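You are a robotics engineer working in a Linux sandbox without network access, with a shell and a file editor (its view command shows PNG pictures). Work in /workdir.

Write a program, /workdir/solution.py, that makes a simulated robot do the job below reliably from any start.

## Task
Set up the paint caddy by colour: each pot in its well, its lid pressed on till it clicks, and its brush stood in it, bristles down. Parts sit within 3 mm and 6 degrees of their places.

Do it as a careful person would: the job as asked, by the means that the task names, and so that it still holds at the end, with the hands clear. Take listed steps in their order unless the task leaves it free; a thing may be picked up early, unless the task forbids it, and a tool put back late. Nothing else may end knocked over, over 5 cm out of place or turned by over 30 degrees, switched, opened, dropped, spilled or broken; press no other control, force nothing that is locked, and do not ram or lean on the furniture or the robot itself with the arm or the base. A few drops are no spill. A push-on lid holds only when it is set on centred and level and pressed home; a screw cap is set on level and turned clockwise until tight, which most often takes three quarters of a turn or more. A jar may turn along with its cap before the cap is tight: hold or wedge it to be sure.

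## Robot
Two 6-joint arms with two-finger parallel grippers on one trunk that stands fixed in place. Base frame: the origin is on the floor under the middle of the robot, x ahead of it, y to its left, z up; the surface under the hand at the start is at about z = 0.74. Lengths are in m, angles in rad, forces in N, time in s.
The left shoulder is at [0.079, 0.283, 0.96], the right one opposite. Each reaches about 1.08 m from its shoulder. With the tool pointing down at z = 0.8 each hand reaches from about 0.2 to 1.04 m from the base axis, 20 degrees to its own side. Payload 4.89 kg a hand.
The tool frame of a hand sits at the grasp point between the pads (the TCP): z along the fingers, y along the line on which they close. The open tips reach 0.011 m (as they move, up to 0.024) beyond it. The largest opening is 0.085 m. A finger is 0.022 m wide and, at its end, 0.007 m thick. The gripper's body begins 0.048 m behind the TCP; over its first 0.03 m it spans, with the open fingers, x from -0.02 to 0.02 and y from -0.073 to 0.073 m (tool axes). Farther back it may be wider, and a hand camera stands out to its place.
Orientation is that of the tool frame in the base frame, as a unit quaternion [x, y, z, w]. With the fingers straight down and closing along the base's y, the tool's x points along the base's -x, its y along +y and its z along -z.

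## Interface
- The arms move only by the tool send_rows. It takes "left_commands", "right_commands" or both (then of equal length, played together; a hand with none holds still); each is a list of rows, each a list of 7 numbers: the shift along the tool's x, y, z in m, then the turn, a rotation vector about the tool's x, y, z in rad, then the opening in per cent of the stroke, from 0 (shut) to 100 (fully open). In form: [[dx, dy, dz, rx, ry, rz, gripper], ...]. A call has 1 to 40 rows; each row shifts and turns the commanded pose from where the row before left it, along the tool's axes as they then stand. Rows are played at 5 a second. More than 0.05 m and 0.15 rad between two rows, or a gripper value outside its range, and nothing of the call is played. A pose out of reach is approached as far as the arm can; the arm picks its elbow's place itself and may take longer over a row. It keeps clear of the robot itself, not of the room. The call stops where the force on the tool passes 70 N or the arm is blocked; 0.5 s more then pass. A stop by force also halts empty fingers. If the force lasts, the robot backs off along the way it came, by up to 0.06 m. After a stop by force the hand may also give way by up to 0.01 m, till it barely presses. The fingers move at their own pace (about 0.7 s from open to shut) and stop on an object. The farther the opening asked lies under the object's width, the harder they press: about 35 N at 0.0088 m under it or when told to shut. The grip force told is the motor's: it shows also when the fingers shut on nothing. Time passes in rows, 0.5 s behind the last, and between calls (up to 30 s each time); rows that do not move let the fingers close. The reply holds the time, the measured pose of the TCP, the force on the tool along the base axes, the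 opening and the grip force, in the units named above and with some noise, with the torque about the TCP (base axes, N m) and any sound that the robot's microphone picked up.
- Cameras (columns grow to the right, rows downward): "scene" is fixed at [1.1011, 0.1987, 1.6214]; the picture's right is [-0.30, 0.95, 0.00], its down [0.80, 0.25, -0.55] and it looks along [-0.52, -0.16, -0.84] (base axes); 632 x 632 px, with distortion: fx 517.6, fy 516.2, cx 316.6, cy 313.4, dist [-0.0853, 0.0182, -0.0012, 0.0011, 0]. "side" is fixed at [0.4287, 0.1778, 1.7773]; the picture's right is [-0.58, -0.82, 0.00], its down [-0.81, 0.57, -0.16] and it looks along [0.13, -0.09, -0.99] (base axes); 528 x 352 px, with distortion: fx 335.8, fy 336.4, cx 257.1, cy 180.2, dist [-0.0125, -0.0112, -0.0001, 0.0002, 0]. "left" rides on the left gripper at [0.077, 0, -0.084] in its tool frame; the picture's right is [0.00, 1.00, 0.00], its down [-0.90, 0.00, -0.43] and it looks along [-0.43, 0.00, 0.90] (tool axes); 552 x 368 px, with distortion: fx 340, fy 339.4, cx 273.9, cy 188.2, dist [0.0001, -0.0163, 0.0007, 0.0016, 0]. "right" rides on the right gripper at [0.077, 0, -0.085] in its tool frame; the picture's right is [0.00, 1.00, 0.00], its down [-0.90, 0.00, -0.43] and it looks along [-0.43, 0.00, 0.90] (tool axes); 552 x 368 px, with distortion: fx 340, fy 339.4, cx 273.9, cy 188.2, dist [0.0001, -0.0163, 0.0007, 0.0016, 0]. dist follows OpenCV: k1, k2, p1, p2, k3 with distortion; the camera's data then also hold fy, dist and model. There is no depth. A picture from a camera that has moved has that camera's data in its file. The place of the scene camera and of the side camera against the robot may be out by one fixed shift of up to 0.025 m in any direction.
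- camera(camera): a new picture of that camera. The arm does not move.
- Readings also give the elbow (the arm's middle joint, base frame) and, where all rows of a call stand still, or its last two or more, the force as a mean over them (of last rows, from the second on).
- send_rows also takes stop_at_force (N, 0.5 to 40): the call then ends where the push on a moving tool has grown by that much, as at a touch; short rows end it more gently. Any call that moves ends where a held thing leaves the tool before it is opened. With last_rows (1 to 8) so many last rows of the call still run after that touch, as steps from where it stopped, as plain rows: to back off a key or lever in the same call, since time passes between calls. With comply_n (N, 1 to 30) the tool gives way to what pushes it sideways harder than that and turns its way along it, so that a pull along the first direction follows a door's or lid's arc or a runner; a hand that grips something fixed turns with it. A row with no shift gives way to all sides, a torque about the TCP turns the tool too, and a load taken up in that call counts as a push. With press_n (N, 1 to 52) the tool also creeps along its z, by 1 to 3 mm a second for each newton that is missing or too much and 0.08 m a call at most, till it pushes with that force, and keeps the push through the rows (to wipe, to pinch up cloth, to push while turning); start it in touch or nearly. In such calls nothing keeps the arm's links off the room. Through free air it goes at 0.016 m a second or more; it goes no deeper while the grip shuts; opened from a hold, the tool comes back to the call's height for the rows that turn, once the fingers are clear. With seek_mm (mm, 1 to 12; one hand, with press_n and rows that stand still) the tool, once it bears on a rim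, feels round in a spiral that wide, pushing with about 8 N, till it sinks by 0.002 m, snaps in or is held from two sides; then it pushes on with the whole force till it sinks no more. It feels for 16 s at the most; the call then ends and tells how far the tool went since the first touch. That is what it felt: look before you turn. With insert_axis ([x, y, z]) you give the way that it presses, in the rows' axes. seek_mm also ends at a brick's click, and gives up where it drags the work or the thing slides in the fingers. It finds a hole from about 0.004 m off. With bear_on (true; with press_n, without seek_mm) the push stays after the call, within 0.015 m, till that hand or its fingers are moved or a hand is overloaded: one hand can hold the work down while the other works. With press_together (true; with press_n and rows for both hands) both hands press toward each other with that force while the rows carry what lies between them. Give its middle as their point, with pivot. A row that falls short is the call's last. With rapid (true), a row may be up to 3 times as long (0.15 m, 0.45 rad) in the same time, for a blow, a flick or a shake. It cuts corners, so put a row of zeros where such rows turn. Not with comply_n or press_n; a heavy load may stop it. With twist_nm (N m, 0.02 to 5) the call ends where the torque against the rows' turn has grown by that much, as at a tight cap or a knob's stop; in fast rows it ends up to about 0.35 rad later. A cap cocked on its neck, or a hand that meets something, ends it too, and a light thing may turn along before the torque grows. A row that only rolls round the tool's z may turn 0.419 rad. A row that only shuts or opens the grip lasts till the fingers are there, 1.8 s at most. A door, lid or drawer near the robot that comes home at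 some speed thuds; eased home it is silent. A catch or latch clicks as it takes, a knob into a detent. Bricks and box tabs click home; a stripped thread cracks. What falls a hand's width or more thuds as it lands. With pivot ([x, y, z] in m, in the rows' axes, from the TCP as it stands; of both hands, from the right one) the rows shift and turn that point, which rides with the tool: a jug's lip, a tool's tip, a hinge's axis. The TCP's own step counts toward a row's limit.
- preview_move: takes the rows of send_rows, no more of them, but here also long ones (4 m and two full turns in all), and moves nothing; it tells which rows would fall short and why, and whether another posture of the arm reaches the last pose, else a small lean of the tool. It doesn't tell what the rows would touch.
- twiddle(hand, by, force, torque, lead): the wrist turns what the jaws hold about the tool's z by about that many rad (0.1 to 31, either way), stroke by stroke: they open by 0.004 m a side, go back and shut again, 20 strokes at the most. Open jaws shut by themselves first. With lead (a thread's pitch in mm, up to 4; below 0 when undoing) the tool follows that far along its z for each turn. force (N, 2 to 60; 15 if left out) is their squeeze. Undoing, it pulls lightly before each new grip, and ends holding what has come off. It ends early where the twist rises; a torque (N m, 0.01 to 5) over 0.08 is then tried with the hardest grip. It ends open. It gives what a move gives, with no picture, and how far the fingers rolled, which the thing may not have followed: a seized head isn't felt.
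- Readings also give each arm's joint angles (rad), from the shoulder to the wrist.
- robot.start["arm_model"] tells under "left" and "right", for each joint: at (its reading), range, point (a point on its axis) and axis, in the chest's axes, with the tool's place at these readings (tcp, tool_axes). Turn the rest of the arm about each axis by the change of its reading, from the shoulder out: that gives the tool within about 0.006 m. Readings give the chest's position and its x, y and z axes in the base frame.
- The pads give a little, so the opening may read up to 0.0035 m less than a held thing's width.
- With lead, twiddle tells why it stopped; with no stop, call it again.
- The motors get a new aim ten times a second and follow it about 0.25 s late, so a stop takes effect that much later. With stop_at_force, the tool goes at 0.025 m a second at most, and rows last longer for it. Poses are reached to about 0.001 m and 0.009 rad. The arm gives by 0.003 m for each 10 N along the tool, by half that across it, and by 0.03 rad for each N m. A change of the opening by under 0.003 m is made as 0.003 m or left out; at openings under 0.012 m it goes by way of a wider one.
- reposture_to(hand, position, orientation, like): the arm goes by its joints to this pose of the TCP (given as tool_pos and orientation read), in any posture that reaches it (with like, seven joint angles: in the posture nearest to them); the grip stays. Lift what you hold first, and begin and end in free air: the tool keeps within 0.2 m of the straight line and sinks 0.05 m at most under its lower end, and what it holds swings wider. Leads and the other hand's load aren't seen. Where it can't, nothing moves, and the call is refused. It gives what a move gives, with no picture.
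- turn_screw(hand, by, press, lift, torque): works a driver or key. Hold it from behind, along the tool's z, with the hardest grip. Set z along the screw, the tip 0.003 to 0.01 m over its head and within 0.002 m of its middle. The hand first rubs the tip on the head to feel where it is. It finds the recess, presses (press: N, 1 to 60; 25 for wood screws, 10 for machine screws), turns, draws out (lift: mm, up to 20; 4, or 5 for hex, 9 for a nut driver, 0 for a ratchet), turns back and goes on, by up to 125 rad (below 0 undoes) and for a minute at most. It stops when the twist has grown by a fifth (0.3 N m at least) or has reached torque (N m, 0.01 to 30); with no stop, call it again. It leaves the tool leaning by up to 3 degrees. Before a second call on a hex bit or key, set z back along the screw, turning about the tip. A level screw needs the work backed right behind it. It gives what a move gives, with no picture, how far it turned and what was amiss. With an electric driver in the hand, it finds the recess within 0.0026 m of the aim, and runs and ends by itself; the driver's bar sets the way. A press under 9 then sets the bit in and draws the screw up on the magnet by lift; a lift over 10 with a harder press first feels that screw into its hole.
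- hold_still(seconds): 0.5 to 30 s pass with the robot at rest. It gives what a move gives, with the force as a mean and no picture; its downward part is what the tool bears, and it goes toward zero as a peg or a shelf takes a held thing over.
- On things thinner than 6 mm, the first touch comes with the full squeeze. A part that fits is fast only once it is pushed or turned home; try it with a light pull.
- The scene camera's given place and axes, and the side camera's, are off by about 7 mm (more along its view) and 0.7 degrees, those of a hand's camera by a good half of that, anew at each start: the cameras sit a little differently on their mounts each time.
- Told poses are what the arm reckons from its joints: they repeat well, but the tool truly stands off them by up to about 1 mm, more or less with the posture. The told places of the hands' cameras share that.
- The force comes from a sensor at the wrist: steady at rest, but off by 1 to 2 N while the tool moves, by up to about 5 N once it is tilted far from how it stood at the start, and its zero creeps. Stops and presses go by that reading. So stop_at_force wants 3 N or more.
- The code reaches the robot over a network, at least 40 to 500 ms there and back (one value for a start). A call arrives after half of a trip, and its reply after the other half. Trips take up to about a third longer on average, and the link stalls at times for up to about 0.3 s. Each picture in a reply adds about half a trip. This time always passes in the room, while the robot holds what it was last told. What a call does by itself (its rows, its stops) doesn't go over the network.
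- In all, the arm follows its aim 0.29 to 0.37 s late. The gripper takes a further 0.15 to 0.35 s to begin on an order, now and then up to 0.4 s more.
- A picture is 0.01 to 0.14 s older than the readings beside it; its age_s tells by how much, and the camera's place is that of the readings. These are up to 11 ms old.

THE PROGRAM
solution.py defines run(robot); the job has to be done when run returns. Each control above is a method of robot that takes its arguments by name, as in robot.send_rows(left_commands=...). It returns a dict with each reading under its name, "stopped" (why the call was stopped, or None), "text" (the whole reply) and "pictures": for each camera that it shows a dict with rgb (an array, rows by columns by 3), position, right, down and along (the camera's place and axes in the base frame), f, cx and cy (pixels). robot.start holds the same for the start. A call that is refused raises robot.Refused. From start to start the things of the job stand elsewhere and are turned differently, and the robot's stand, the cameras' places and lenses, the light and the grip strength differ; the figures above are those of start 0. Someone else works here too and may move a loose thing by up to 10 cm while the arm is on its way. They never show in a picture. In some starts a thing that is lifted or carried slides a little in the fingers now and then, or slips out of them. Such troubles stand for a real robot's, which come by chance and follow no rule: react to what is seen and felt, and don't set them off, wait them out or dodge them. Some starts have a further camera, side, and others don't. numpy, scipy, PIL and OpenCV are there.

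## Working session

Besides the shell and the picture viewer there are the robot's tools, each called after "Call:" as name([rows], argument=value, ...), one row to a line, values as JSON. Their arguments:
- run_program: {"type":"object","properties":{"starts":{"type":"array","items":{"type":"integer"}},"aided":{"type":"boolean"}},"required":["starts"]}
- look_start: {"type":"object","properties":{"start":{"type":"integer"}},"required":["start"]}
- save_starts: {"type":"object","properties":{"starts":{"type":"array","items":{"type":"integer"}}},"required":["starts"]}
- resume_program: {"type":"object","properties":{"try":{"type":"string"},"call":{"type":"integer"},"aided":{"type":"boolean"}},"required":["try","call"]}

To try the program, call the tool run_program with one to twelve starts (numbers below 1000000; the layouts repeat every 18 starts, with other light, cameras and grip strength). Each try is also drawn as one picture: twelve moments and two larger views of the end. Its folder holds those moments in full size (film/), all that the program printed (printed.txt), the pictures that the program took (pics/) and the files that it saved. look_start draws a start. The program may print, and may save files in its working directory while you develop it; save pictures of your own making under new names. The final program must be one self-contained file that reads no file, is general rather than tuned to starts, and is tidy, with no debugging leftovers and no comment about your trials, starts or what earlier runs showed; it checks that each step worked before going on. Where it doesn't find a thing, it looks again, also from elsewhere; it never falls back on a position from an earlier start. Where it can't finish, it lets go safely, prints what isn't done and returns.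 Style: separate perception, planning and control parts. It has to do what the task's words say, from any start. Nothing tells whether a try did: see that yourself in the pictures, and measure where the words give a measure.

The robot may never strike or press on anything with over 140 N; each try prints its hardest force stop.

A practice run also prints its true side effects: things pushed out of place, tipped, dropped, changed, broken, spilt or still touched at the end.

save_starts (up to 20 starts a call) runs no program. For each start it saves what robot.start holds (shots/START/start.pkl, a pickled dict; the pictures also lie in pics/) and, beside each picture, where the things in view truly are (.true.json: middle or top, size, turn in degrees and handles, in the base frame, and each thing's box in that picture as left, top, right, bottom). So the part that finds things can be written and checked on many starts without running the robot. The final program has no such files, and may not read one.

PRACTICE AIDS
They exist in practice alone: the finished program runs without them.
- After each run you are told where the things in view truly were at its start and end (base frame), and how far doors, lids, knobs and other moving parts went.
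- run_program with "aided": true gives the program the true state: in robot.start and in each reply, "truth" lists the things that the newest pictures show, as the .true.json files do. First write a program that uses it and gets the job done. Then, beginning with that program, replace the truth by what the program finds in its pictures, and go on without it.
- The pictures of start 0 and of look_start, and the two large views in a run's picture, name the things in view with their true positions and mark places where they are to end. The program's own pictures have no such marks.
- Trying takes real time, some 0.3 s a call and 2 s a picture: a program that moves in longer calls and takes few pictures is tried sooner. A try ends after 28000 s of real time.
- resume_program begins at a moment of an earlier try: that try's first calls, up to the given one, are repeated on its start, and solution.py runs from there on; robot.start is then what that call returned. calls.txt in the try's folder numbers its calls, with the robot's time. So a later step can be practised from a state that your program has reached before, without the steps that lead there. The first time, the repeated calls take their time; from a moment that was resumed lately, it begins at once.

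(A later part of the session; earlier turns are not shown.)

```bash
cd /workdir; cat src/c_plan.py
```

```text
# =============================================================================================
# Planning
# =============================================================================================

ARM_BASE = np.array([0.06, 0.42, 0.96])
ARM_OFFSET, WRIST_LINK, HAND_LENGTH = 0.134, 0.1, 0.242
LONGEST_STRETCH, ROLL_LIMIT = 0.806, 2.92
PAD_HALF_WIDTH, PAD_INSET = 0.011, 0.010
FULL_OPENING = 0.085
OPENINGS = {POT: 0.068, LID: 0.074, BRUSH: 0.032}
LEANS = {POT: (0, -0.12, -0.24, -0.36, -0.48), LID: (0, -0.12, -0.24, -0.36, -0.48),
         BRUSH: (0, -0.15, -0.3, -0.45, -0.6, -0.7, -0.8)}

TABLE = Solid(np.array([0.8, 0.0, TABLE_Z - 0.5]), np.eye(3), (1.0, 1.0, 0.5))
SIDE_LIMIT = Solid(np.array([0.6, 1.2, 1.0]), np.eye(3), (1.0, 0.5, 1.0))


def tool_axes(yaw, lean):
    """Fingers down, tipped toward the direction yaw by -lean about their closing line."""
    return (turn_by(np.multiply.outer(yaw, UP)) @ np.diag([-1.0, 1.0, -1.0])
            @ turn_by(np.multiply.outer(lean, [0.0, 1.0, 0.0])))


def hand_spheres(width):
    """Centres (tool frame) and radii of spheres that fill the gripper and its camera."""
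    tip, half = tip_depth(width), width / 2
    finger = [(x, half + 0.0055, tip - back, 0.006)
              for x in (-0.005, 0.005) for back in (0.005, 0.016, 0.027, 0.038)]
    finger += [(0, half + 0.017, tip - 0.05, 0.015), (0, half + 0.012, -0.065, 0.02),
               (0, 0.05, -0.088, 0.02), (0, 0.015, -0.07, 0.022), (0.08, 0.012, -0.099, 0.024)]
    body = [(-0.04, 0, -0.103, 0.024), (0, 0, -0.115, 0.042), (0, 0, -0.16, 0.042),
            (0.045, 0, -0.115, 0.025), (0, 0, -0.2, 0.045)]
    spheres = np.vstack([finger, np.multiply(finger, (1, -1, 1, 1)), body])
    return spheres[:, :3], spheres[:, 3]


def part_spheres(part):
    shape = part.shape
    if shape is BRUSH:
        heights = np.linspace(0.006, shape.height - 0.006, 9)
        return part.at(heights[:, None]), np.full(9, shape.radius + 0.001)
    return part.middle[None], np.array([np.hypot(shape.radius, 0.4 * shape.height)])


def crowding(clearance):
    return np.where(clearance > 0.001, 10 * np.exp(-np.maximum(clearance, 0) / 0.006), np.inf)


class Arm:
    """Where an arm can reach, and what it would touch there."""

    def __init__(self, side):
        self.sign = 1 if side == "left" else -1
        self.base = ARM_BASE * (1, self.sign, 1)
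        self.rest = Pose(np.array([0.38, 0.42 * self.sign, 1.12]), tool_axes(0.0, 0.0))
        self.other_arm = Solid(np.array([0.2, -0.45 * self.sign, 1.3]), np.eye(3), (0.26, 0.15, 0.2))

    def heading(self, wrist):
        span = level(wrist - self.base)
        return (np.arctan2(span[..., 1], span[..., 0])
                + self.sign * np.arcsin(np.minimum(ARM_OFFSET / norm(span), 1)))

    def posture(self, poses):
        """The arm's heading, its wrist's roll, and the three wrist joints from the hand back."""
        across, along = poses.axes[..., 0], poses.axes[..., 2]
        wrist = poses.position - HAND_LENGTH * along
        heading = self.heading(wrist)
        lateral = np.stack([-np.sin(heading), np.cos(heading), 0 * heading], axis=-1)
        back = unit(np.cross(lateral, along))
        roll = np.arctan2(dot(np.cross(across, back), along), dot(across, back))
        bend = wrist + WRIST_LINK * back
        return heading, roll, np.stack([wrist, bend, bend + self.sign * ARM_OFFSET * lateral], -2)

    def strain(self, poses):
        """How near these poses are to the arm's limits; infinite beyond them."""
        _, roll, joints = self.posture(poses)
        stretch = norm(joints[..., 2, :] - self.base)
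        cost = (np.maximum(stretch - 0.76, 0) / 0.04) ** 2 + 0.15 * np.abs(roll)
        within = (stretch < LONGEST_STRETCH) & (stretch > 0.2) & (np.abs(roll) < ROLL_LIMIT)
        return np.where(within, cost, np.inf)

    def clearance(self, poses, spheres, solids):
        """The least gap between the solids and the wrist or some spheres fixed to the tool."""
        centres = np.concatenate([poses.to_base(spheres[0]), self.posture(poses)[2]], axis=-2)
        radii = np.r_[spheres[1], 0.062, 0.062, 0.062]
        return np.min([(solid.distance(centres) - radii).min(axis=-1)
                       for solid in solids + [self.other_arm, SIDE_LIMIT]], axis=0)

    def sweep(self, start, end, step):
        """Poses along the straight way from start to end that keeps the wrist within its range."""
        turn = end.axes @ start.axes.T
        *_, z, w = Rotation.from_matrix(turn).as_quat()
        wanted = sum(self.posture(end)[:2]) - sum(self.posture(start)[:2])
        twist = wanted + wrapped(2 * np.arctan2(z, w) - wanted)
        swing = vector_of(turn_by(-twist * UP) @ turn)
        shift = end.position - start.position
        count = int(max(norm(shift) / step, (abs(twist) + norm(swing)) / 0.14)) + 1
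        shares = np.linspace(0, 1, count + 1)[:, None]
        return Pose(start.position + shares * shift,
                    turn_by(shares * twist * UP) @ turn_by(shares * swing) @ start.axes)


def loaded_spheres(pose, width, held):
    """The hand's spheres and those of the part that it holds at this pose."""
    centres, radii = hand_spheres(width)
    if held is None:
        return centres, radii
    more_centres, more_radii = part_spheres(held)
    return np.vstack([centres, pose.to_tool(more_centres)]), np.r_[radii, more_radii]


def plan_route(arm, start, end, width, held, solids):
    """Corners of a way that goes straight up or down, across, and straight down or up."""
    spheres = loaded_spheres(start, width, held)
    ends = np.array([start.position[2], end.position[2]])
    sideways = unit(np.cross(UP, end.position - start.position))
    heights = ends.max() + np.arange(-np.ptp(ends) // 0.02 + 1, 15) * 0.02
    options = grid(np.union1d(heights, ends), (0, -0.05, 0.05, -0.1, 0.1, -0.2, 0.2))
    effort = np.abs(options[:, 0] - ends.max()) + 0.9 * np.abs(options[:, 1])
    best, best_gap = None, 0.002
    for z, detour in options[np.argsort(effort)]:
        first, last = (pose.shifted((z - pose.position[2]) * UP) for pose in (start, end))
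        corners = [first, last]
        if detour:
            straight = arm.sweep(first, last, 0.01)
            corners.insert(1, straight[len(straight.position) // 2].shifted(detour * sideways))
        checked = [start] * int(z < ends[0]) + corners + [end] * int(z < ends[1])
        legs = [arm.sweep(a, b, 0.01) for a, b in zip(checked, checked[1:])]
        if all(np.isfinite(arm.strain(leg[1:])).all() for leg in legs):
            gap = min(arm.clearance(leg, spheres, solids + [TABLE]).min() for leg in legs)
            if gap > best_gap:
                best, best_gap = corners + [end], gap + 0.002
            if gap > 0.018:
                break
    if best is None:
        raise Trouble("there is no free way for the arm")
    return best


def grip_pose(part, axes):
    """The pose in which a tool with these axes takes a part, its tips clear of the table."""
    tip = tip_depth(2 * part.shape.radius)
    pose = Pose(part.at(part.shape.grip_height) - (tip - PAD_INSET) * axes[:, 2], axes)
    corners = pose.to_base(grid((-PAD_HALF_WIDTH, PAD_HALF_WIDTH), [0], [tip]))
    return pose.shifted(max(TABLE_Z + 0.003 - corners[:, 2].min(), 0) * UP)


def best_spin(arm, pose, about, width, solids):
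    """Turn a pose about a vertical line so that the hand comes down to it and leaves most easily.

    Gives the cost and the pose.
    """
    poses = pose.turned(turn_by(np.outer(np.arange(48) * np.pi / 24, UP)), about)
    spheres = hand_spheres(width)
    gap = np.min([arm.clearance(poses.shifted(rise * UP), spheres, solids)
                  for rise in (0, 0.012, 0.025, 0.05, 0.08)], axis=0)
    strain = np.maximum(arm.strain(poses), arm.strain(poses.shifted(0.11 * UP)))
    cost = crowding(gap) + strain + 0.5 * np.isinf(arm.strain(poses.shifted(0.17 * UP)))
    return cost.min(), poses[cost.argmin()]


def plan_grip(arm, part, goal, solids):
    """The cost and the pose of the best grip on a part that also brings it to its goal."""
    width = OPENINGS[part.shape]
    options = []
    for lean in LEANS[part.shape]:
        axes = tool_axes(0.0, lean)
        (take, pose), (put, _) = (best_spin(arm, grip_pose(p, axes), p.foot, width, solids)
                                  for p in (part, goal))
        options.append((take + put + 3 * abs(lean) - 0.8 * arm.sign * part.foot[1], pose))
    return min(options, key=lambda option: option[0])


def delivery_pose(pose, held, goal):
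    """The nearest pose that brings what the tool holds at pose to the goal."""
    return pose.turned(turn_onto(held.axis, goal.axis), held.foot).shifted(goal.foot - held.foot)


def plan_delivery(arm, pose, held, goal, solids):
    cost, best = best_spin(arm, delivery_pose(pose, held, goal), goal.foot, OPENINGS[held.shape],
                           solids)
    if np.isinf(cost):
        raise Trouble(f"the {held} can't be brought to its place as it is held")
    return best


def plan_viewpoint(arm, view, pose, rises, points, width, held, solids):
    """A pose a little over pose from which the camera sees the points; held is as at pose."""
    ahead = unit(level(-pose.axes[:, 0]))
    offsets = grid(np.arange(-0.135, 0.061, 0.015), (0, -0.025, 0.025, -0.05, 0.05), rises)
    poses = pose.shifted(offsets @ [ahead, np.cross(UP, ahead), UP])
    in_sight = view.share_in_sight(poses, points, width, held and held.carried(pose, view.tool))
    gap = arm.clearance(poses, loaded_spheres(pose, width, held), solids + [TABLE])
    cost = (12 * (1 - in_sight) + norm(offsets * (10, 14, 5)) + crowding(gap - 0.004)
            + 0.3 * arm.strain(poses))
    if np.isinf(cost.min()):
        raise Trouble("there is no room to look from")
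    return poses[cost.argmin()]


def points_round(centre, radius, depth=0.0):
    """A level circle round centre, its middle, and a point under it."""
    return np.vstack([centre + radius * circle(12), centre, centre - depth * UP])


def plan_calibration(arm, centre, solids, count=6):
    """Poses that look at centre from as different sides and distances as the arm can reach."""
    heading = arm.heading(centre)
    roll, lean, tip, distance = grid(np.arange(-1.8, 1.81, 0.3), (-0.25, 0, 0.35), (0, 0.25, 0.5),
                                     (0.11, 0.15, 0.28)).T
    outward = np.array([np.sin(heading), -np.cos(heading), 0])
    axes = turn_by(np.outer(tip, outward)) @ tool_axes(heading + roll, lean)
    poses = Pose(centre - distance[:, None] * axes[:, :, 2], axes)
    steep = unit(poses.to_base(np.array([[0.077, 0, -0.085]]))[:, 0] - centre)[:, 2] > 0.72
    free = arm.clearance(poses, hand_spheres(FULL_OPENING), solids) > 0.035
    usable = np.flatnonzero(steep & free & np.isfinite(arm.strain(poses.shifted(0.04 * UP))))
    if len(usable) < count:
        raise Trouble("the caddy can't be looked at from enough sides")
    features = np.c_[axes[:, :, 0], 2.5 * axes[:, :, 2], 10 * distance][usable]
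    chosen = [np.argmin(roll[usable] + distance[usable])]
    while len(chosen) < count:
        chosen.append(np.argmax(norm(features[:, None] - features[chosen]).min(axis=1)))
    return [poses[index] for index in sorted(usable[chosen], key=lambda index: roll[index])]


def survey_poses(arm, round_number):
    """Poses high over the arm's half of the table; each round looks from other places."""
    shift = (0.03, 0.04, 0.02) * np.sin(round_number * np.array([2.1, 1.3, 0.7]))
    stations = ((0.58, 0.33, 0.3), (0.68, 0.33, 0.0), (0.72, 0.29, -0.35), (0.72, 0.12, -0.35),
                (0.64, 0.12, 0.12))
    return [Pose(np.array([x, arm.sign * y, 1.15]) + shift, tool_axes(0.0, lean))
            for x, y, lean in stations]


def press_pose(lid, axes, width):
    """The pose in which the lowest edges of both finger tips touch the lid's top."""
    edge = -PAD_HALF_WIDTH * np.clip(axes[2, 0] / 0.05, -1, 1)
    return Pose(lid.at(LID.height) - axes @ [edge, 0, tip_depth(width)], axes)
```

```bash
cd /workdir; cat src/d_control.py; cat dev/hooks.py dev/load.py dev/tr.sh dev/draw.py
```

```text
# =============================================================================================
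# Control
# =============================================================================================

STEPS = ((POT, ("red", "yellow", "blue")), (POT, ("green", "orange")), (LID, COLOURS),
         (BRUSH, COLOURS))
ALL_KEYS = [(shape, colour) for shape in STACK for colour in COLOURS]
ENTRY_DEPTH = {POT: 0.02, LID: 0.008, BRUSH: 0.066}
ATTEMPTS = 6


class Lost(Trouble):
    """The part is not where it was thought to be."""


class Hand:
    """Moves one arm, works its gripper and takes its pictures."""

    def __init__(self, robot, side):
        self.robot, self.side, self.arm = robot, side, Arm(side)
        self.mount, self.calibrated = np.zeros(6), False
        self.held = None
        self._read(robot.start)
        self.opening = min(self.width, FULL_OPENING)
        self.view = View(robot.start["pictures"][side], self.pose, self.width, self.mount)

    def _read(self, reply):
        pose = Pose(np.array(reply[f"{self.side}_tool_pos"], float),
                    Rotation.from_quat(reply[f"{self.side}_orientation"]).as_matrix())
        if self.held:
            self.held = self.held.carried(self.pose, pose)
        self.pose = pose
        self.width = reply[f"{self.side}_width"]
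        self.force = np.array(reply[f"{self.side}_ft_force"], float)

    def _send(self, steps, **options):
        """Play steps; gives whether the call was stopped and whether something snapped home."""
        rows = [[*map(float, step), 100 * self.opening / FULL_OPENING] for step in steps]
        reply = self.robot.send_rows(**{f"{self.side}_commands": rows}, **options)
        self._read(reply)
        if self.held and self.width < 1.2 * self.held.shape.radius:
            part, self.held = self.held, None
            raise Lost(f"the {part} has slipped out of the fingers")
        heard = [line for line in reply["text"].splitlines() if line.startswith("heard")]
        return reply["stopped"], any("snap" in line or "click" in line for line in heard)

    def advance(self, goal, step, **options):
        """Go straight toward goal; gives what _send gives."""
        path = self.arm.sweep(self.pose, goal, step)
        inverse = np.swapaxes(path.axes[:-1], 1, 2)
        steps = np.c_[(inverse @ np.diff(path.position, axis=0)[..., None])[..., 0],
                      vector_of(inverse @ path.axes[1:])]
        stopped, snapped = None, False
        while len(steps) and not stopped:
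            stopped, snap = self._send(steps[:40], **options)
            steps, snapped = steps[40:], snapped or snap
        return stopped, snapped

    def move(self, goal, **options):
        """Go straight to goal through free air."""
        stopped, _ = self.advance(goal, 0.03 if self.held else 0.045, **options)
        if stopped:
            raise Trouble(f"the {self.side} arm was stopped: {stopped}")

    def rise(self, height):
        """Go straight up, as far as the arm reaches."""
        poses = self.pose.shifted(np.outer(np.linspace(0, height, 12), UP))
        self.move(poses[max(np.isfinite(self.arm.strain(poses)).sum(), 2) - 1])

    def travel(self, goal, solids):
        for corner in plan_route(self.arm, self.pose, goal, self.width, self.held, solids):
            if (norm(corner.position - self.pose.position) > 0.002
                    or norm(vector_of(corner.axes @ self.pose.axes.T)) > 0.015):
                self.move(corner)

    def set_opening(self, opening):
        if opening != self.opening:
            self.opening = opening
            self._send(np.zeros((1, 6)))

    def release(self):
        """Ease off what the tool presses with, and let go."""
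        shape, self.held = self.held.shape, None
        if self.force[2] > 6:
            self.advance(self.pose.shifted(0.0003 * self.force[2] * UP), 0.004)
        self.set_opening(OPENINGS[shape])

    def look(self):
        picture = self.robot.camera(camera=self.side)["pictures"][self.side]
        self.view = View(picture, self.pose, self.width, self.mount, self.view.white)
        return self.view

    def look_at_held(self):
        """Take a picture and measure how the part sits in the fingers."""
        view = self.look()
        held = find_held(view, self.held)
        if held is None:
            raise Trouble(f"the {self.held} can't be made out in the fingers")
        self.held = held
        view.hide(held)
        return view


class Job:
    """Sets up the caddy, one part after the other."""

    def __init__(self, robot):
        self.hands = [Hand(robot, side) for side in ("left", "right")]
        self.scene = Scene()
        self.active = None
        self.surveys = 0

    # ---- looking round ----

    def begin(self):
        """Lift both hands to their rests, then find everything."""
        for hand in self.hands:
            hand.set_opening(FULL_OPENING)
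            hand.move(hand.pose.shifted(max(1.12 - hand.pose.position[2], 0.005) * UP))
        for hand in self.hands:
            hand.move(hand.arm.rest)
        for _ in range(3):
            self.survey()
            if len(self.scene.wells) == len(COLOURS) and len(self.scene.loose) == len(ALL_KEYS):
                break
        if len(self.scene.wells) < len(COLOURS):
            raise Trouble("the caddy was not found")

    def use(self, hand):
        """Make room for a hand by sending the other one to its rest."""
        if self.active not in (None, hand):
            self.active.travel(self.active.arm.rest, self.scene.solids())
        self.active = hand

    def survey(self):
        scene, views = self.scene, []
        for hand in sorted(self.hands, key=lambda hand: hand is not self.active):
            self.use(hand)
            for pose in survey_poses(hand.arm, self.surveys):
                hand.travel(pose, scene.solids())
                hand.set_opening(FULL_OPENING)
                views.append(hand.look())
        self.surveys += 1
        if self.surveys == 1 or len(scene.wells) < len(COLOURS):
            scene.wells.update(find_wells(views, TABLE_Z + CADDY_HEIGHT))
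            marks = np.vstack([triangulate_marks(*pair) for pair in zip(views, views[1:])])
            scene.note_loose(views, [key for key in ALL_KEYS if key[0] is BRUSH])
            for solid in scene.solids():
                marks = marks[solid.distance(marks) > 0.015]
            scene.card = find_card(marks) or scene.card
        else:
            for view in views:
                scene.note_caddy(view)
        wanted = [key for key in ALL_KEYS if key not in scene.placed]
        return scene.note_loose(views, wanted, anywhere=True)

    def calibrate(self, hand):
        """Find how the hand's camera really sits on its mount, from the caddy's rings."""
        self.use(hand)
        hand.set_opening(FULL_OPENING)
        for _ in range(3):
            views, solids = [], self.scene.solids()
            for pose in plan_calibration(hand.arm, self.scene.caddy.centre + 0.013 * UP, solids):
                hand.travel(pose, solids)
                views.append(hand.look())
            self.scene.note_caddy(views[-1])
            mount, wells, confirmed = calibrate(views, self.scene.wells)
            if confirmed.min() > 0.7:
                hand.mount, self.scene.wells = mount, wells
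                return
        print(f"The {hand.side} camera could not be calibrated.")

    # ---- taking a part ----

    def plan_take(self, key):
        part, goal, solids = self.scene.loose[key], self.scene.goal(*key), self.scene.solids(key)
        options = [(*plan_grip(hand.arm, part, goal, solids), hand) for hand in self.hands]
        cost, pose, hand = min(options, key=lambda o: o[0] + 0.3 * (o[2] is not self.active))
        if np.isinf(cost):
            raise Trouble(f"no grip on the {part} was found")
        return hand, pose

    def hover(self, key):
        """Bring a hand over a part till a picture confirms the plan; gives the hand and the grip."""
        scene, shape = self.scene, key[0]
        for _ in range(4):
            hand, grip = self.plan_take(key)
            before = dict(scene.loose)
            self.use(hand)
            points = points_round(before[key].at(shape.height), shape.radius + 0.012, shape.height / 2)
            viewpoint = plan_viewpoint(hand.arm, hand.view, grip, (0.09, 0.11, 0.14), points,
                                       OPENINGS[shape], None, scene.solids())
            hand.travel(viewpoint, scene.solids())
            hand.set_opening(OPENINGS[shape])
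            if key not in scene.note_loose([hand.look()], list(scene.loose)):
                raise Lost(f"the {before[key]} is not where it was")
            if all(norm(scene.loose[k].foot - before[k].foot) < 0.012 for k in before):
                return hand, grip_pose(scene.loose[key], grip.axes)
        raise Trouble(f"the {scene.loose[key]} does not stay put")

    def take(self, key):
        hand, grip = self.hover(key)
        part, shape = self.scene.loose[key], key[0]
        over = part.at(shape.height)[2] + 0.03 - (grip.position[2] - tip_depth(hand.width))
        hand.travel(grip.shifted(over * UP), self.scene.solids())
        hand.move(grip.shifted(0.006 * UP), stop_at_force=5)
        hand.move(grip, stop_at_force=5)
        view = hand.look()
        sighting = fit_part([view], part, STANDING, reaches=(12, 8, 4, 2.5))
        if not convincing(view, sighting, stacked=True):
            raise Lost(f"the {part} is no longer between the fingers")
        hand.set_opening(0.0)
        if abs(hand.width - 2 * shape.radius) > 0.004:
            hand.set_opening(OPENINGS[shape])
            raise Lost(f"the fingers did not close on the {part}")
        off_centre = (sighting.part.foot - hand.pose.position) @ hand.pose.axes[:, 1]
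        hand.held = replace(part, foot=sighting.part.foot - off_centre * hand.pose.axes[:, 1])
        del self.scene.loose[key]
        hand.rise(0.06 if shape is BRUSH else 0.03)
        return hand

    # ---- putting it in its place ----

    def aim(self, hand):
        """Measure the held part and its place in one picture; gives the goal of the part."""
        scene, (shape, colour) = self.scene, hand.held.key
        for _ in range(4):
            goal, solids = scene.goal(shape, colour), scene.solids()
            entry = replace(goal, foot=goal.at(ENTRY_DEPTH[shape]))
            pose = plan_delivery(hand.arm, hand.pose, hand.held, goal, solids)
            pose = pose.shifted(entry.foot - goal.foot)
            points = points_round(entry.foot, RING_RADIUS + 0.004 * (shape is POT))
            viewpoint = plan_viewpoint(hand.arm, hand.view, pose, (0.03, 0.045, 0.06, 0.09), points,
                                       hand.width, entry, solids)
            hand.travel(viewpoint, solids)
            seen = scene.note_caddy(hand.look_at_held())
            if colour not in seen:
                self.find_caddy(hand)
            elif norm(level(seen[colour] - goal.foot)) < 0.012 and hand.held.tilt < 0.1:
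                return replace(goal, foot=level(seen[colour]) + goal.foot[2] * UP)
        raise Trouble(f"the place of the {hand.held} can't be made out")

    def find_caddy(self, hand):
        """Look for the caddy from higher up."""
        scene = self.scene
        for pose in survey_poses(hand.arm, 1)[::-1]:
            hand.travel(pose, scene.solids())
            if len(scene.note_caddy(hand.look_at_held())) > 1:
                return

    def line_up(self, hand, goal):
        """Come down in steps till the part hangs just over its place."""
        depth = ENTRY_DEPTH[goal.shape]
        over = delivery_pose(hand.pose, hand.held, goal)
        hand.travel(over.shifted((depth + 0.03) * UP), self.scene.solids())
        hand.move(over.shifted((depth + 0.014) * UP), stop_at_force=5)
        for _ in range(3):
            for height in (0.009, 0.004):
                hand.move(over.shifted((depth + height) * UP), stop_at_force=5)
            if norm(level(hand.held.foot - goal.foot)) < (0.001 if goal.shape is BRUSH else 0.0006):
                break
        return over

    def insert(self, hand, goal):
        """Lower a pot or a brush till it stands."""
        seated = self.line_up(hand, goal)
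        if goal.shape is BRUSH:
            hand.advance(seated.shifted(0.01 * UP), 0.0025, stop_at_force=6)
        if hand.held.foot[2] - goal.foot[2] < 0.03:
            hand.advance(seated.shifted(-0.0025 * UP), 0.0012, stop_at_force=6)
        short = hand.held.foot[2] - goal.foot[2]
        if short > 0.008:
            raise Trouble(f"the {goal} stops {1000 * short:.0f} mm short of its place")
        hand.release()

    def click_on(self, hand, goal):
        """Set a lid on its pot and press it till it is heard to snap home."""
        seated = self.line_up(hand, goal)
        _, snapped = hand.advance(seated.shifted(-0.005 * UP), 0.001, stop_at_force=10)
        if not snapped:
            _, snapped = hand.advance(hand.pose.shifted(-0.01 * UP), 0.001, stop_at_force=16)
        if not snapped:
            hand.look_at_held()
            if hand.held.tilt > 0.07 or hand.held.middle[2] - goal.middle[2] > 0.0035:
                raise Trouble(f"the {goal} sits cocked on its pot")
        hand.release()
        if not snapped:
            self.press_home(hand, goal)

    def press_home(self, hand, lid):
        """Press a lid that sits on its pot with both finger tips."""
        touch = press_pose(lid, hand.pose.axes, 0.036)
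        hand.rise(touch.position[2] + 0.015 - hand.pose.position[2])
        hand.set_opening(0.036)
        hand.move(touch.shifted(0.008 * UP), stop_at_force=5)
        _, snapped = hand.advance(touch.shifted(-0.022 * UP), 0.001, stop_at_force=36)
        hand.rise(0.03)
        if not snapped:
            raise Lost(f"the {lid} did not click")

    def confirm(self, hand, goal):
        """Draw back and check in a picture that the part stands in its place."""
        scene, shape = self.scene, goal.shape
        start = hand.pose
        hand.rise(0.06)
        scene.placed.add(goal.key)
        points = points_round(goal.at(shape.height), shape.radius + 0.012, shape.height / 2)
        for rises in ((0.08, 0.1), (0.14, 0.17)):
            hand.travel(plan_viewpoint(hand.arm, hand.view, start, rises, points, hand.width, None,
                                       scene.solids()), scene.solids())
            found = find_upright(hand.look(), shape, goal.colour, goal.foot[2], goal.foot, True)
            if found and norm(found[0].part.foot - goal.foot) < (0.012 if shape is BRUSH else 0.004):
                return
        scene.placed.remove(goal.key)
        raise Lost(f"the {goal} does not stand in its place")

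    # ---- the whole job ----

    def install(self, key):
        """Bring one part to its place, and try again when something goes wrong."""
        lost = key not in self.scene.loose
        for _ in range(ATTEMPTS):
            try:
                hand = self.active
                if not hand.held:
                    if lost and key not in self.survey():
                        raise Lost(f"the {key[1]} {key[0].name} was not found")
                    hand = self.take(key)
                goal = self.aim(hand)
                (self.click_on if key[0] is LID else self.insert)(hand, goal)
                self.confirm(hand, goal)
                return
            except Trouble as trouble:
                print(f"Trying again: {trouble}.")
                lost = isinstance(trouble, Lost)
                self.active.rise(0.07)

    def do(self):
        self.begin()
        for hand in self.hands[::-1]:
            self.calibrate(hand)
        for shape, colours in STEPS:
            for colour in sorted(colours, key=lambda colour: -self.scene.wells[colour][0]):
                if all((under, colour) in self.scene.placed for under in STACK[:STACK.index(shape)]):
                    self.install((shape, colour))

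    def finish(self):
        self.use(None)
        missing = [f"{colour} {shape.name}" for shape, colour in ALL_KEYS
                   if (shape, colour) not in self.scene.placed]
        print("Not done: " + ", ".join(missing) + "." if missing else "The caddy is set up.")


def run(robot):
    job = Job(robot)
    try:
        job.do()
    except (Trouble, robot.Refused) as trouble:
        print(f"Giving up: {trouble}.")
    job.finish()


# ---------------- DEV HOOKS ----------------
import pickle as _pk, traceback as _tb, time as _tm
_LOG=[]; _TXT=[]; _TRUTH={}
def _say(*a): _TXT.append(' '.join(str(x) for x in a))
def _mm(v): return np.round(np.asarray(v)*1e3,1).tolist()
_NAME={'pot':'paint pot','lid':'funnel lid','brush':'chubby brush'}
def _err(p):
    t=_TRUTH.get(f'{p.colour} {_NAME[p.shape.name]}')
    return '' if t is None else f"err {_mm(p.middle-t['centre'])} true_tilt {t['tilt']}"
class _R:
    def __init__(s,r): s.r=r; s.start=r.start; s.Refused=r.Refused; s.n=0; s.t=0
    def send_rows(s,**k):
        r=s.r.send_rows(**k); s.n+=1; s.t=r['time']
        h='left' if 'left_commands' in k else 'right'; rows=np.array(k[h+'_commands'])
        heard=[l for l in r['text'].splitlines() if l.startswith('heard')]
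        _say(f"  #{s.n} t{r['time']:.0f} {h[0]} n{len(rows)} d{_mm(np.linalg.norm(rows[:,:3].sum(0)))} g{rows[-1,6]:.0f}",{a:b for a,b in k.items() if 'commands' not in a} or '', 'pos',r[h+'_tool_pos'],'F',r[h+'_ft_force'],'w',r[h+'_width'],r[h+'_grasp_force'],r['stopped'] or '',*heard)
        for t in r.get('truth') or []: _TRUTH[t['name']]=t
        return r
    def camera(s,**k):
        r=s.r.camera(**k); s.n+=1; _say(f"  #{s.n} cam",k['camera'])
        _TRUTH.clear()
        for t in r.get('truth') or []: _TRUTH[t['name']]=t
        return r
    def __getattr__(s,n): return getattr(s.r,n)
def _wrap(cls,name,after=None,before=True):
    f=getattr(cls,name)
    def g(self,*a,**k):
        if before: _say(name,*[str(x) if isinstance(x,Part) else (x[1]+' '+x[0].name if isinstance(x,tuple) and x and isinstance(x[0],Shape) else getattr(x,'side','')) for x in a])
        out=f(self,*a,**k)
        if after: after(self,out,*a)
        return out
    setattr(cls,name,g)
def _looked(h,v): _LOG.append(dict(n=h.robot.n,side=h.side,pose=(h.pose.position,np.array(h.pose.axes)),width=h.width,mount=h.mount,white=v.white,truth=dict(_TRUTH),held=h.held and (h.held.shape.name,h.held.colour,h.held.foot,h.held.axis)))
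_wrap(Hand,'look',_looked,False)
_wrap(Hand,'look_at_held',lambda h,v:_say('   held in tool',_mm(h.pose.to_tool(h.held.at(h.held.shape.grip_height)[None])[0]),'tilt',round(float(np.degrees(h.held.tilt)),1),_err(h.held)),False)
def _surveyed(j,out,*a):
    c=j.scene.card; _say('   loose',len(j.scene.loose),'wells',len(j.scene.wells),'card',c and (c.centre.round(3).tolist(),c.axes[:,2].round(2).tolist(),np.round(c.half_size,3).tolist()))
_wrap(Job,'survey',_surveyed)
_wrap(Job,'calibrate',lambda j,o,h:_say('   mount',_mm(h.mount),'ring z',round(j.scene.wells['red'][2],4)))
def _hovered(j,o,key):
    h,g=o; _say('   grip',h.side,'lean',round(float(np.degrees(np.arccos(-g.axes[2,2])))),'roll',round(float(h.arm.posture(g)[1]),2),'gap',_mm(h.arm.clearance(g,hand_spheres(h.width),j.scene.solids(key))),_err(j.scene.loose[key]))
_wrap(Job,'hover',_hovered)
def _aimed(j,g,h):
    s=j.scene.top_shape(g.colour); _say('   goal',g.foot.round(4).tolist(),_err(Part(s,g.colour,level(g.foot)+(TABLE_Z+s.seat)*UP)) if s else '')
_wrap(Job,'aim',_aimed)
_wrap(Job,'line_up',lambda j,o,h,g:_say('   lined up: foot-goal',_mm(h.held.foot-g.foot),'tilt',round(float(np.degrees(h.held.tilt)),1)),False)
for _n in ('install','insert','click_on','press_home','confirm','find_caddy'): _wrap(Job,_n)
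_print=print
def print(*a):
    _say('PRINT',*a); _print(*a)
_run=run
def run(robot):
    r=_R(robot); t0=_tm.process_time()
    try: _run(r)
    except BaseException:
        _say(_tb.format_exc()); _print(_tb.format_exc()[-600:])
    _print('calls',r.n,'robot time',r.t,'cpu',round(_tm.process_time()-t0))
    open('trace.txt','w').write('\n'.join(_TXT)+'\n'); _pk.dump(_LOG,open('views.pkl','wb'))
import pickle, glob, json, sys, time
import numpy as np
def load_src(*names):
    g={}
    src=''.join(open(f'/workdir/src/{n}.py').read() for n in names)
    open('/workdir/out/_cat.py','w').write(src)
    sys.path.insert(0,'/workdir/out')
    import importlib, _cat
    return _cat
def truth(s):
    th={}
    for f in glob.glob(f'/workdir/shots/{s}/pics/*.true.json'):
        for t in json.load(open(f))['things']: th[t['name']]=t
    return th
NAME={'pot':'paint pot','lid':'funnel lid','brush':'chubby brush'}
W={'red':(-.088,.038),'yellow':(0,.038),'blue':(.088,.038),'orange':(-.044,-.037),'green':(.044,-.037)}
def true_wells(th):
    c=th['paint caddy']; a=np.radians(c['yaw']); R=np.array([[np.cos(a),-np.sin(a)],[np.sin(a),np.cos(a)]])
    return {k:np.r_[np.array(c['centre'][:2])+R@v,0.766] for k,v in W.items()}
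_C={}
def replay(S,run,n):
    import cv2
    if run not in _C: _C[run]=pickle.load(open(f'/workdir/runs/{run}/views.pkl','rb'))
    e=[e for e in _C[run] if e['n']==n][0]
    fs=sorted(glob.glob(f'/workdir/runs/{run}/pics/*_{e["side"]}.png'),key=lambda f:int(f.split('/')[-1].split('_')[0]))
    k=[x['n'] for x in _C[run] if x['side']==e['side']]
    f=fs[len(fs)-len(k)+k.index(n)]
    pic=json.load(open(f[:-4]+'.json')); pic['rgb']=cv2.imread(f)[...,::-1]
    v=S.View(pic,S.Pose(*e['pose']),e['width'],e['mount'],e['white']); v.file=f
    held=e['held'] and S.Part({s.name:s for s in S.STACK}[e['held'][0]],*e['held'][1:])
    return v,held,e['truth']
def true_part(S,truth,shape,c):
    t=truth[f'{c} {NAME[shape.name]}']; return S.Part(shape,c,np.array(t['centre'])-[0,0,shape.height/2])
def full():
    return load_src('a_model','b_see','c_plan','d_control')
PAL=np.array([[255,0,0],[255,255,0],[0,0,255],[255,140,0],[0,200,0],[150,110,70],[200,200,200],[40,40,40]],np.uint8)
def show(S,v,parts=(),labels=True):
    import cv2
    im=np.ascontiguousarray((np.sqrt((v.rgb/1.5).clip(0,1))*255).astype(np.uint8)[...,::-1])
    for p in parts:
        for fn in [S.outline_edges]+[S.mouth_edges]*bool(p.shape.mouth):
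            e=fn(p.shape,p.foot[None],p.axis[None],v.eye,48)
            for q in v.project(e.points[e.valid]): cv2.circle(im,tuple(np.rint(q*8).astype(int)),7,(255,0,255),-1,cv2.LINE_AA,3)
    return np.hstack([im,PAL[v.labels][...,::-1]]) if labels else im
#!/bin/bash
# compact trace: skip survey internals and plain moves
awk '/^survey/{s=1} /^   loose/{s=0} !s' runs/$1/trace.txt | grep -v "^  #.* cam " | grep -E -v "^  #[0-9]+ t[0-9]+ [lr] n[0-9]+ d[0-9.]+ g[0-9]+  pos .* [0-9.]+ $" | grep -v -E "stop_at_force': 5\} pos .* [0-9.]+ $" | sed -e "s/stopped in row \([0-9]*\) ([a-z]* hand): the force on the tool changed by/STOP r\1/" -e "s/{'stop_at_force': \([0-9]*\)}/sf\1/" | cut -c1-${2:-150}
import numpy as np, cv2
def overlay(S,v,parts,sc=4,pad=14,gain=None):
    pts=[]
    for p,col in parts:
        for fn in [S.outline_edges]+[S.mouth_edges]*bool(p.shape.mouth):
            e=fn(p.shape,p.foot[None],p.axis[None],v.eye,64); pts+=[(q,col) for q in v.project(e.points[e.valid])]
    a=np.array([q for q,_ in pts]); lo=np.maximum(a.min(0)-pad,0).astype(int); hi=np.minimum(a.max(0)+pad,[552,368]).astype(int)
    c=v.rgb[lo[1]:hi[1],lo[0]:hi[0]]
    im=(np.sqrt((c/ (gain or np.percentile(c,99))).clip(0,1))*255).astype(np.uint8)
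    im=np.ascontiguousarray(cv2.resize(im,None,fx=sc,fy=sc,interpolation=cv2.INTER_CUBIC)[...,::-1])
    for q,col in pts: cv2.circle(im,tuple(np.rint(((q-lo+.5)*sc-.5)*8).astype(int)),10,col,-1,cv2.LINE_AA,3)
    return im
def mosaic(ims,cols,fn='/workdir/out/m.png'):
    h=max(i.shape[0] for i in ims); w=max(i.shape[1] for i in ims)
    ims=[cv2.copyMakeBorder(i,0,h-i.shape[0],0,w-i.shape[1],0) for i in ims]
    while len(ims)%cols: ims.append(np.zeros_like(ims[0]))
    cv2.imwrite(fn,np.vstack([np.hstack(ims[i:i+cols]) for i in range(0,len(ims),cols)]))
```

```bash
cd /workdir; ls runs; ls runs/012_start0; cat runs/012_start0/printed.txt | head -40; dev/tr.sh 012_start0 190 | sed -n 1,200p
```

```text
002_start0
003_start0
004_start0
005_start0
006_start0
007_start0
009_start0
009_start10
009_start12
009_start14
009_start15
009_start2
009_start3
009_start8
010_start0
011_start0
012_start0
calls.txt
film
film.png
pics
printed.txt
solution.py
trace.txt
views.pkl
Trying again: the yellow pot stops 13 mm short of its place.
Trying again: the green pot is no longer between the fingers.
Trying again: the green pot has slipped out of the fingers.
Trying again: the green pot was not found.
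Trying again: the green pot was not found.
Trying again: the green pot was not found.
Trying again: the green pot was not found.
Trying again: the yellow lid did not click.
Trying again: the yellow lid was not found.
Trying again: the yellow lid was not found.
Trying again: the yellow lid was not found.
Trying again: the yellow lid was not found.
Trying again: the yellow lid was not found.
Trying again: the blue lid is no longer between the fingers.
Trying again: the orange lid did not click.
Trying again: the orange lid was not found.
Trying again: the orange lid was not found.
Trying again: the orange lid was not found.
Trying again: the orange lid was not found.
Trying again: the orange lid was not found.
Trying again: the blue brush does not stand in its place.
Trying again: the blue brush was not found.
Trying again: the blue brush was not found.
Trying again: the blue brush was not found.
Trying again: the blue brush was not found.
Trying again: the blue brush was not found.
Trying again: the red brush does not stand in its place.
Trying again: the red brush was not found.
Trying again: the red brush was not found.
Trying again: the red brush was not found.
Trying again: the red brush was not found.
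Trying again: the red brush was not found.
Not done: green pot, yellow lid, orange lid, green lid, red brush, yellow brush, blue brush, orange brush, green brush.
calls 1075 robot time 1360.9 cpu 110
   loose 15 wells 5 card ([1.012, 0.152, 0.831], [-0.86, 0.1, 0.5], [0.22, 0.23, 0.1])
calibrate right
   mount [-0.2, -1.3, -1.7, -3.9, 0.2, -0.4] ring z 0.7662
calibrate left
   mount [0.5, -1.5, -10.7, 0.8, 1.8, -7.3] ring z 0.7669
install blue pot
hover blue pot
   grip right lean 0 roll 0.05 gap 45.1 err [1.4, -1.7, -0.3] true_tilt 0
aim right
   held in tool [0.4, -1.0, 10.9] tilt 0.2 err [1.5, -1.1, -1.0] true_tilt 0
   goal [0.6487, -0.0899, 0.746] 
insert right blue pot
   lined up: foot-goal [-0.1, -0.3, 24.6] tilt 0.3
  #90 t133 r n23 d27.1 g0 sf6 pos [0.6494, -0.0887, 0.7992] F [-0.2, 0.3, 0.2] w 0.0496 34.5 STOP r23 as much as was asked; the commanded pose now lies on the row's line, as far along as the
confirm right blue pot
install yellow pot
hover yellow pot
   grip left lean 0 roll -0.02 gap 27.6 err [0.6, 0.2, 0.5] true_tilt 0
aim left
   held in tool [-4.9, 0.2, 16.6] tilt 4.8 err [5.9, -2.3, -4.7] true_tilt 0
   goal [0.6473, 0.0004, 0.746] 
insert left yellow pot
   lined up: foot-goal [-0.4, -0.4, 23.8] tilt 0.2
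  #117 t169 l n22 d26.3 g0 sf6 pos [0.644, 0.0012, 0.8194] F [0.1, -0.2, 1.9] w 0.0492 34.7 STOP r13 as much as was asked; the commanded pose now lies on the row's line, as far along as the 
PRINT Trying again: the yellow pot stops 13 mm short of its place.
aim left
   held in tool [-0.4, 1.2, 11.8] tilt 4.5 err [1.3, -0.1, -0.2] true_tilt 5
   goal [0.6477, 0.0003, 0.746] 
insert left yellow pot
   lined up: foot-goal [-0.4, -0.3, 23.0] tilt 0.3
  #129 t185 l n22 d25.5 g0 sf6 pos [0.647, -0.0011, 0.8008] F [0.3, -0.2, 1.3] w 0.0492 34.3 STOP r22 as much as was asked; the commanded pose now lies on the row's line, as far along as the
confirm left yellow pot
install red pot
hover red pot
   grip left lean 0 roll 0.01 gap 39.8 err [0.8, 0.5, 0.5] true_tilt 0
aim left
   held in tool [0.5, 1.2, 10.7] tilt 0.0 err [0.7, 0.1, 0.3] true_tilt 0
   goal [0.6476, 0.0884, 0.746] 
insert left red pot
   lined up: foot-goal [-0.5, 0.1, 24.5] tilt 0.2
  #153 t216 l n23 d27.0 g0 sf6 pos [0.6482, 0.0871, 0.8] F [0.0, -0.1, 1.2] w 0.0492 35.0 STOP r23 as much as was asked; the commanded pose now lies on the row's line, as far along as the to
confirm left red pot
install orange pot
hover orange pot
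   grip left lean 0 roll 0.04 gap 74.2 err [0.3, 0.1, 0.4] true_tilt 0
aim left
   held in tool [-0.6, 0.6, 10.6] tilt 0.3 err [0.5, 0.6, 0.5] true_tilt 0
   goal [0.5728, 0.0443, 0.746] 
insert left orange pot
   lined up: foot-goal [0.2, -0.7, 24.0] tilt 0.4
  #179 t248 l n23 d26.5 g0 sf6 pos [0.5721, 0.0435, 0.8002] F [0.2, -0.1, 0.9] w 0.0488 34.5 STOP r23 as much as was asked; the commanded pose now lies on the row's line, as far along as the
confirm left orange pot
install green pot
hover green pot
   grip left lean 0 roll -0.03 gap 82.5 err [1.3, 0.4, 0.5] true_tilt 0
PRINT Trying again: the green pot is no longer between the fingers.
   loose 11 wells 5 card ([1.012, 0.152, 0.831], [-0.86, 0.1, 0.5], [0.22, 0.23, 0.1])
hover green pot
   grip left lean 0 roll -0.05 gap 128.7 err [1.1, 0.6, 0.5] true_tilt 0
aim left
  #232 t313 l n13 d380.5 g0  pos [0.6433, 0.2023, 0.9096] F [-0.4, 0.0, 0.3] w 0.0256 1.6 stopped in row 4 (left hand): the held thing left the tool; the commanded pose is now the measured o
PRINT Trying again: the green pot has slipped out of the fingers.
   loose 10 wells 5 card ([1.012, 0.152, 0.831], [-0.86, 0.1, 0.5], [0.22, 0.23, 0.1])
PRINT Trying again: the green pot was not found.
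   loose 10 wells 5 card ([1.012, 0.152, 0.831], [-0.86, 0.1, 0.5], [0.22, 0.23, 0.1])
PRINT Trying again: the green pot was not found.
   loose 10 wells 5 card ([1.012, 0.152, 0.831], [-0.86, 0.1, 0.5], [0.22, 0.23, 0.1])
PRINT Trying again: the green pot was not found.
   loose 10 wells 5 card ([1.012, 0.152, 0.831], [-0.86, 0.1, 0.5], [0.22, 0.23, 0.1])
PRINT Trying again: the green pot was not found.
install red lid
hover red lid
   grip right lean 0 roll -0.05 gap 33.3 err [1.1, -2.2, -0.4] true_tilt 0
aim right
   held in tool [1.2, -1.2, 10.2] tilt 0.5 err [2.0, -0.7, -0.6] true_tilt 0
   goal [0.6493, 0.0858, 0.793] err [1.3, -2.2, 0.5] true_tilt 0
click_on right red lid
   lined up: foot-goal [0.7, -0.3, 12.5] tilt 0.4
  #360 t472 r n18 d17.5 g0 sf10 pos [0.6501, 0.0877, 0.8183] F [-0.9, -0.4, 1.0] w 0.0568 34.3 STOP r18 as much as was asked; the commanded pose now lies on the row's line, as far along as t
  #361 t475 r n11 d10.0 g0 sf16 pos [0.6504, 0.0879, 0.8183] F [-1.3, -0.4, 1.7] w 0.0568 34.9 STOP r11 as much as was asked; the commanded pose now lies on the row's line, as far along as t
   held in tool [1.2, -1.2, 10.1] tilt 0.4 err [1.0, -1.7, -0.4] true_tilt 0
press_home right red lid
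  #367 t486 r n30 d29.9 g42 sf36 pos [0.6494, 0.0871, 0.8369] F [-0.5, -0.2, 2.8] w 0.0452 2.2 STOP r29 as much as was asked; the commanded pose now lies on the row's line, as far along as t
confirm right red lid
install yellow lid
hover yellow lid
   grip right lean 0 roll 0.52 gap 33.1 err [1.4, -1.4, -0.6] true_tilt 0
aim right
   held in tool [-0.4, -0.8, 9.9] tilt 0.3 err [1.6, -0.9, -0.6] true_tilt 0
   goal [0.6479, -0.002, 0.793] err [1.9, -2.0, 0.5] true_tilt 0
click_on right yellow lid
   lined up: foot-goal [0.0, 0.3, 12.2] tilt 0.1
  #390 t517 r n18 d17.2 g0 sf10 pos [0.6475, -0.0013, 0.818] F [0.0, -0.3, 0.9] w 0.0564 34.1 STOP r18 as much as was asked; the commanded pose now lies on the row's line, as far along as th
  #391 t520 r n11 d10.0 g0 sf16 pos [0.6482, -0.0008, 0.8179] F [-0.2, 0.1, 1.7] w 0.0564 34.6 STOP r11 as much as was asked; the commanded pose now lies on the row's line, as far along as t
   held in tool [0.4, -1.4, 9.3] tilt 0.1 err [1.3, -1.2, 0.1] true_tilt 0
  #393 t522 r n1 d0.0 g87  pos [0.6474, -0.0012, 0.8168] F [-0.6, -0.1, -0.5] w 0.0745 0.0  heard: snap
press_home right yellow lid
  #397 t531 r n31 d30.5 g42 sf36 pos [0.6491, -0.0009, 0.8393] F [0.7, 0.1, 4.7] w 0.0333 0.8 STOP r28 as much as was asked; the commanded pose now lies on the row's line, as far along as th
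PRINT Trying again: the yellow lid did not click.
   loose 8 wells 5 card ([1.012, 0.152, 0.831], [-0.86, 0.1, 0.5], [0.22, 0.23, 0.1])
PRINT Trying again: the yellow lid was not found.
   loose 8 wells 5 card ([1.012, 0.152, 0.831], [-0.86, 0.1, 0.5], [0.22, 0.23, 0.1])
PRINT Trying again: the yellow lid was not found.
   loose 8 wells 5 card ([1.012, 0.152, 0.831], [-0.86, 0.1, 0.5], [0.22, 0.23, 0.1])
PRINT Trying again: the yellow lid was not found.
   loose 8 wells 5 card ([1.012, 0.152, 0.831], [-0.86, 0.1, 0.5], [0.22, 0.23, 0.1])
PRINT Trying again: the yellow lid was not found.
   loose 8 wells 5 card ([1.012, 0.152, 0.831], [-0.86, 0.1, 0.5], [0.22, 0.23, 0.1])
PRINT Trying again: the yellow lid was not found.
install blue lid
hover blue lid
   grip left lean 0 roll -0.02 gap 26.3 err [1.2, 0.6, 0.4] true_tilt 0
PRINT Trying again: the blue lid is no longer between the fingers.
   loose 8 wells 5 card ([1.012, 0.152, 0.831], [-0.86, 0.1, 0.5], [0.22, 0.23, 0.1])
hover blue lid
   grip left lean 0 roll -0.02 gap 26.7 err [1.1, 0.6, 0.5] true_tilt 0
aim left
   held in tool [0.5, 1.1, 9.8] tilt 0.3 err [0.5, 0.6, 1.2] true_tilt 0
   goal [0.6479, -0.0882, 0.793] err [0.9, -0.2, 0.5] true_tilt 0
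click_on left blue lid
   lined up: foot-goal [0.4, 0.1, 12.3] tilt 0.3
  #582 t748 l n18 d17.3 g0 sf10 pos [0.6484, -0.0895, 0.82] F [0.7, 0.2, 1.6] w 0.0564 33.7 STOP r17 as much as was asked; the commanded pose now lies on the row's line, as far along as the 
  #583 t751 l n11 d10.0 g0 sf16 pos [0.6488, -0.0895, 0.82] F [0.3, 0.2, 2.9] w 0.0564 33.9 STOP r11 as much as was asked; the commanded pose now lies on the row's line, as far along as the 
   held in tool [2.8, 0.8, 10.0] tilt 0.2 err [-0.2, 0.6, 1.5] true_tilt 0
press_home left blue lid
  #589 t763 l n30 d29.3 g42 sf36 pos [0.6481, -0.0888, 0.8376] F [0.3, 0.0, 4.3] w 0.0365 0.1 STOP r30 as much as was asked; the commanded pose now lies on the row's line, as far along as th
confirm left blue lid
install orange lid
hover orange lid
   grip right lean 0 roll -0.01 gap 141.5 err [0.8, -1.7, -0.3] true_tilt 0
aim right
   held in tool [1.6, -1.3, 10.4] tilt 0.1 err [1.8, -1.2, -0.5] true_tilt 0
   goal [0.5741, 0.0425, 0.793] err [2.1, -1.5, 0.5] true_tilt 0
click_on right orange lid
   lined up: foot-goal [0.2, 0.2, 12.3] tilt 0.2
  #615 t799 r n18 d17.3 g0 sf10 pos [0.5753, 0.0449, 0.8181] F [0.4, 1.0, 1.1] w 0.056 34.6 STOP r18 as much as was asked; the commanded pose now lies on the row's line, as far along as the 
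  #616 t802 r n11 d10.0 g0 sf16 pos [0.5753, 0.0452, 0.818] F [-0.4, 0.3, 2.3] w 0.056 35.1 STOP r11 as much as was asked; the commanded pose now lies on the row's line, as far along as the 
   held in tool [2.4, -1.4, 8.7] tilt 0.1 err [0.9, -2.2, 0.8] true_tilt 0
  #618 t804 r n1 d0.0 g87  pos [0.5753, 0.0451, 0.8172] F [-0.3, 1.0, 0.0] w 0.0739 0.0  heard: snap
press_home right orange lid
  #622 t813 r n30 d29.7 g42 sf36 pos [0.5753, 0.0433, 0.8394] F [-0.2, 0.7, 2.8] w 0.0319 0.0 STOP r26 as much as was asked; the commanded pose now lies on the row's line, as far along as th
PRINT Trying again: the orange lid did not click.
   loose 6 wells 5 card ([1.012, 0.152, 0.831], [-0.86, 0.1, 0.5], [0.22, 0.23, 0.1])
PRINT Trying again: the orange lid was not found.
   loose 6 wells 5 card ([1.012, 0.152, 0.831], [-0.86, 0.1, 0.5], [0.22, 0.23, 0.1])
PRINT Trying again: the orange lid was not found.
   loose 6 wells 5 card ([1.012, 0.152, 0.831], [-0.86, 0.1, 0.5], [0.22, 0.23, 0.1])
PRINT Trying again: the orange lid was not found.
   loose 6 wells 5 card ([1.012, 0.152, 0.831], [-0.86, 0.1, 0.5], [0.22, 0.23, 0.1])
PRINT Trying again: the orange lid was not found.
   loose 6 wells 5 card ([1.012, 0.152, 0.831], [-0.86, 0.1, 0.5], [0.22, 0.23, 0.1])
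PRINT Trying again: the orange lid was not found.
install blue brush
hover blue brush
   grip right lean 0 roll 1.39 gap 27.5 err [0.9, -2.0, -0.3] true_tilt 0
aim right
   held in tool [-2.5, -1.0, 16.7] tilt 0.5 err [1.8, -1.2, -1.7] true_tilt 1
   goal [0.6497, -0.0897, 0.749] err [1.7, -1.7, 0.0] true_tilt 0
insert right blue brush
   lined up: foot-goal [-0.4, -0.1, 69.6] tilt 0.1
  #775 t1006 r n24 d59.6 g0 sf6 pos [0.6471, -0.0901, 0.896] F [0.2, 0.1, -0.3] w 0.0167 34.6 
  #776 t1009 r n10 d11.9 g0 sf6 pos [0.6472, -0.0888, 0.8852] F [-0.1, -0.1, 1.8] w 0.0167 34.9 
confirm right blue brush
PRINT Trying again: the blue brush does not stand in its place.
   loose 5 wells 5 card ([1.012, 0.152, 0.831], [-0.86, 0.1, 0.5], [0.22, 0.23, 0.1])
PRINT Trying again: the blue brush was not found.
   loose 5 wells 5 card ([1.012, 0.152, 0.831], [-0.86, 0.1, 0.5], [0.22, 0.23, 0.1])
PRINT Trying again: the blue brush was not found.
   loose 5 wells 5 card ([1.012, 0.152, 0.831], [-0.86, 0.1, 0.5], [0.22, 0.23, 0.1])
PRINT Trying again: the blue brush was not found.
   loose 5 wells 5 card ([1.012, 0.152, 0.831], [-0.86, 0.1, 0.5], [0.22, 0.23, 0.1])
PRINT Trying again: the blue brush was not found.
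   loose 5 wells 5 card ([1.012, 0.152, 0.831], [-0.86, 0.1, 0.5], [0.22, 0.23, 0.1])
PRINT Trying again: the blue brush was not found.
install red brush
hover red brush
   grip right lean 0 roll 1.45 gap 30.8 err [0.7, -1.9, -0.4] true_tilt 0
aim right
   held in tool [-3.5, -1.5, 16.7] tilt 0.4 err [2.2, -0.7, -2.3] true_tilt 0
   goal [0.6498, 0.0857, 0.749] err [1.8, -1.3, 0.0] true_tilt 0
insert right red brush
   lined up: foot-goal [-0.4, 0.9, 70.0] tilt 0.5
  #935 t1203 r n25 d60.0 g0 sf6 pos [0.6461, 0.0848, 0.8959] F [0.1, 0.4, -0.1] w 0.0167 34.3 
  #936 t1206 r n10 d11.7 g0 sf6 pos [0.6455, 0.0858, 0.8855] F [0.4, 0.5, 1.7] w 0.0167 34.6 
confirm right red brush
PRINT Trying again: the red brush does not stand in its place.
   loose 4 wells 5 card ([1.012, 0.152, 0.831], [-0.86, 0.1, 0.5], [0.22, 0.23, 0.1])
PRINT Trying again: the red brush was not found.
   loose 4 wells 5 card ([1.012, 0.152, 0.831], [-0.86, 0.1, 0.5], [0.22, 0.23, 0.1])
PRINT Trying again: the red brush was not found.
   loose 4 wells 5 card ([1.012, 0.152, 0.831], [-0.86, 0.1, 0.5], [0.22, 0.23, 0.1])
PRINT Trying again: the red brush was not found.
   loose 4 wells 5 card ([1.012, 0.152, 0.831], [-0.86, 0.1, 0.5], [0.22, 0.23, 0.1])
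PRINT Trying again: the red brush was not found.
   loose 4 wells 5 card ([1.012, 0.152, 0.831], [-0.86, 0.1, 0.5], [0.22, 0.23, 0.1])
PRINT Trying again: the red brush was not found.
PRINT Not done: green pot, yellow lid, orange lid, green lid, red brush, yellow brush, blue brush, orange brush, green brush.
```

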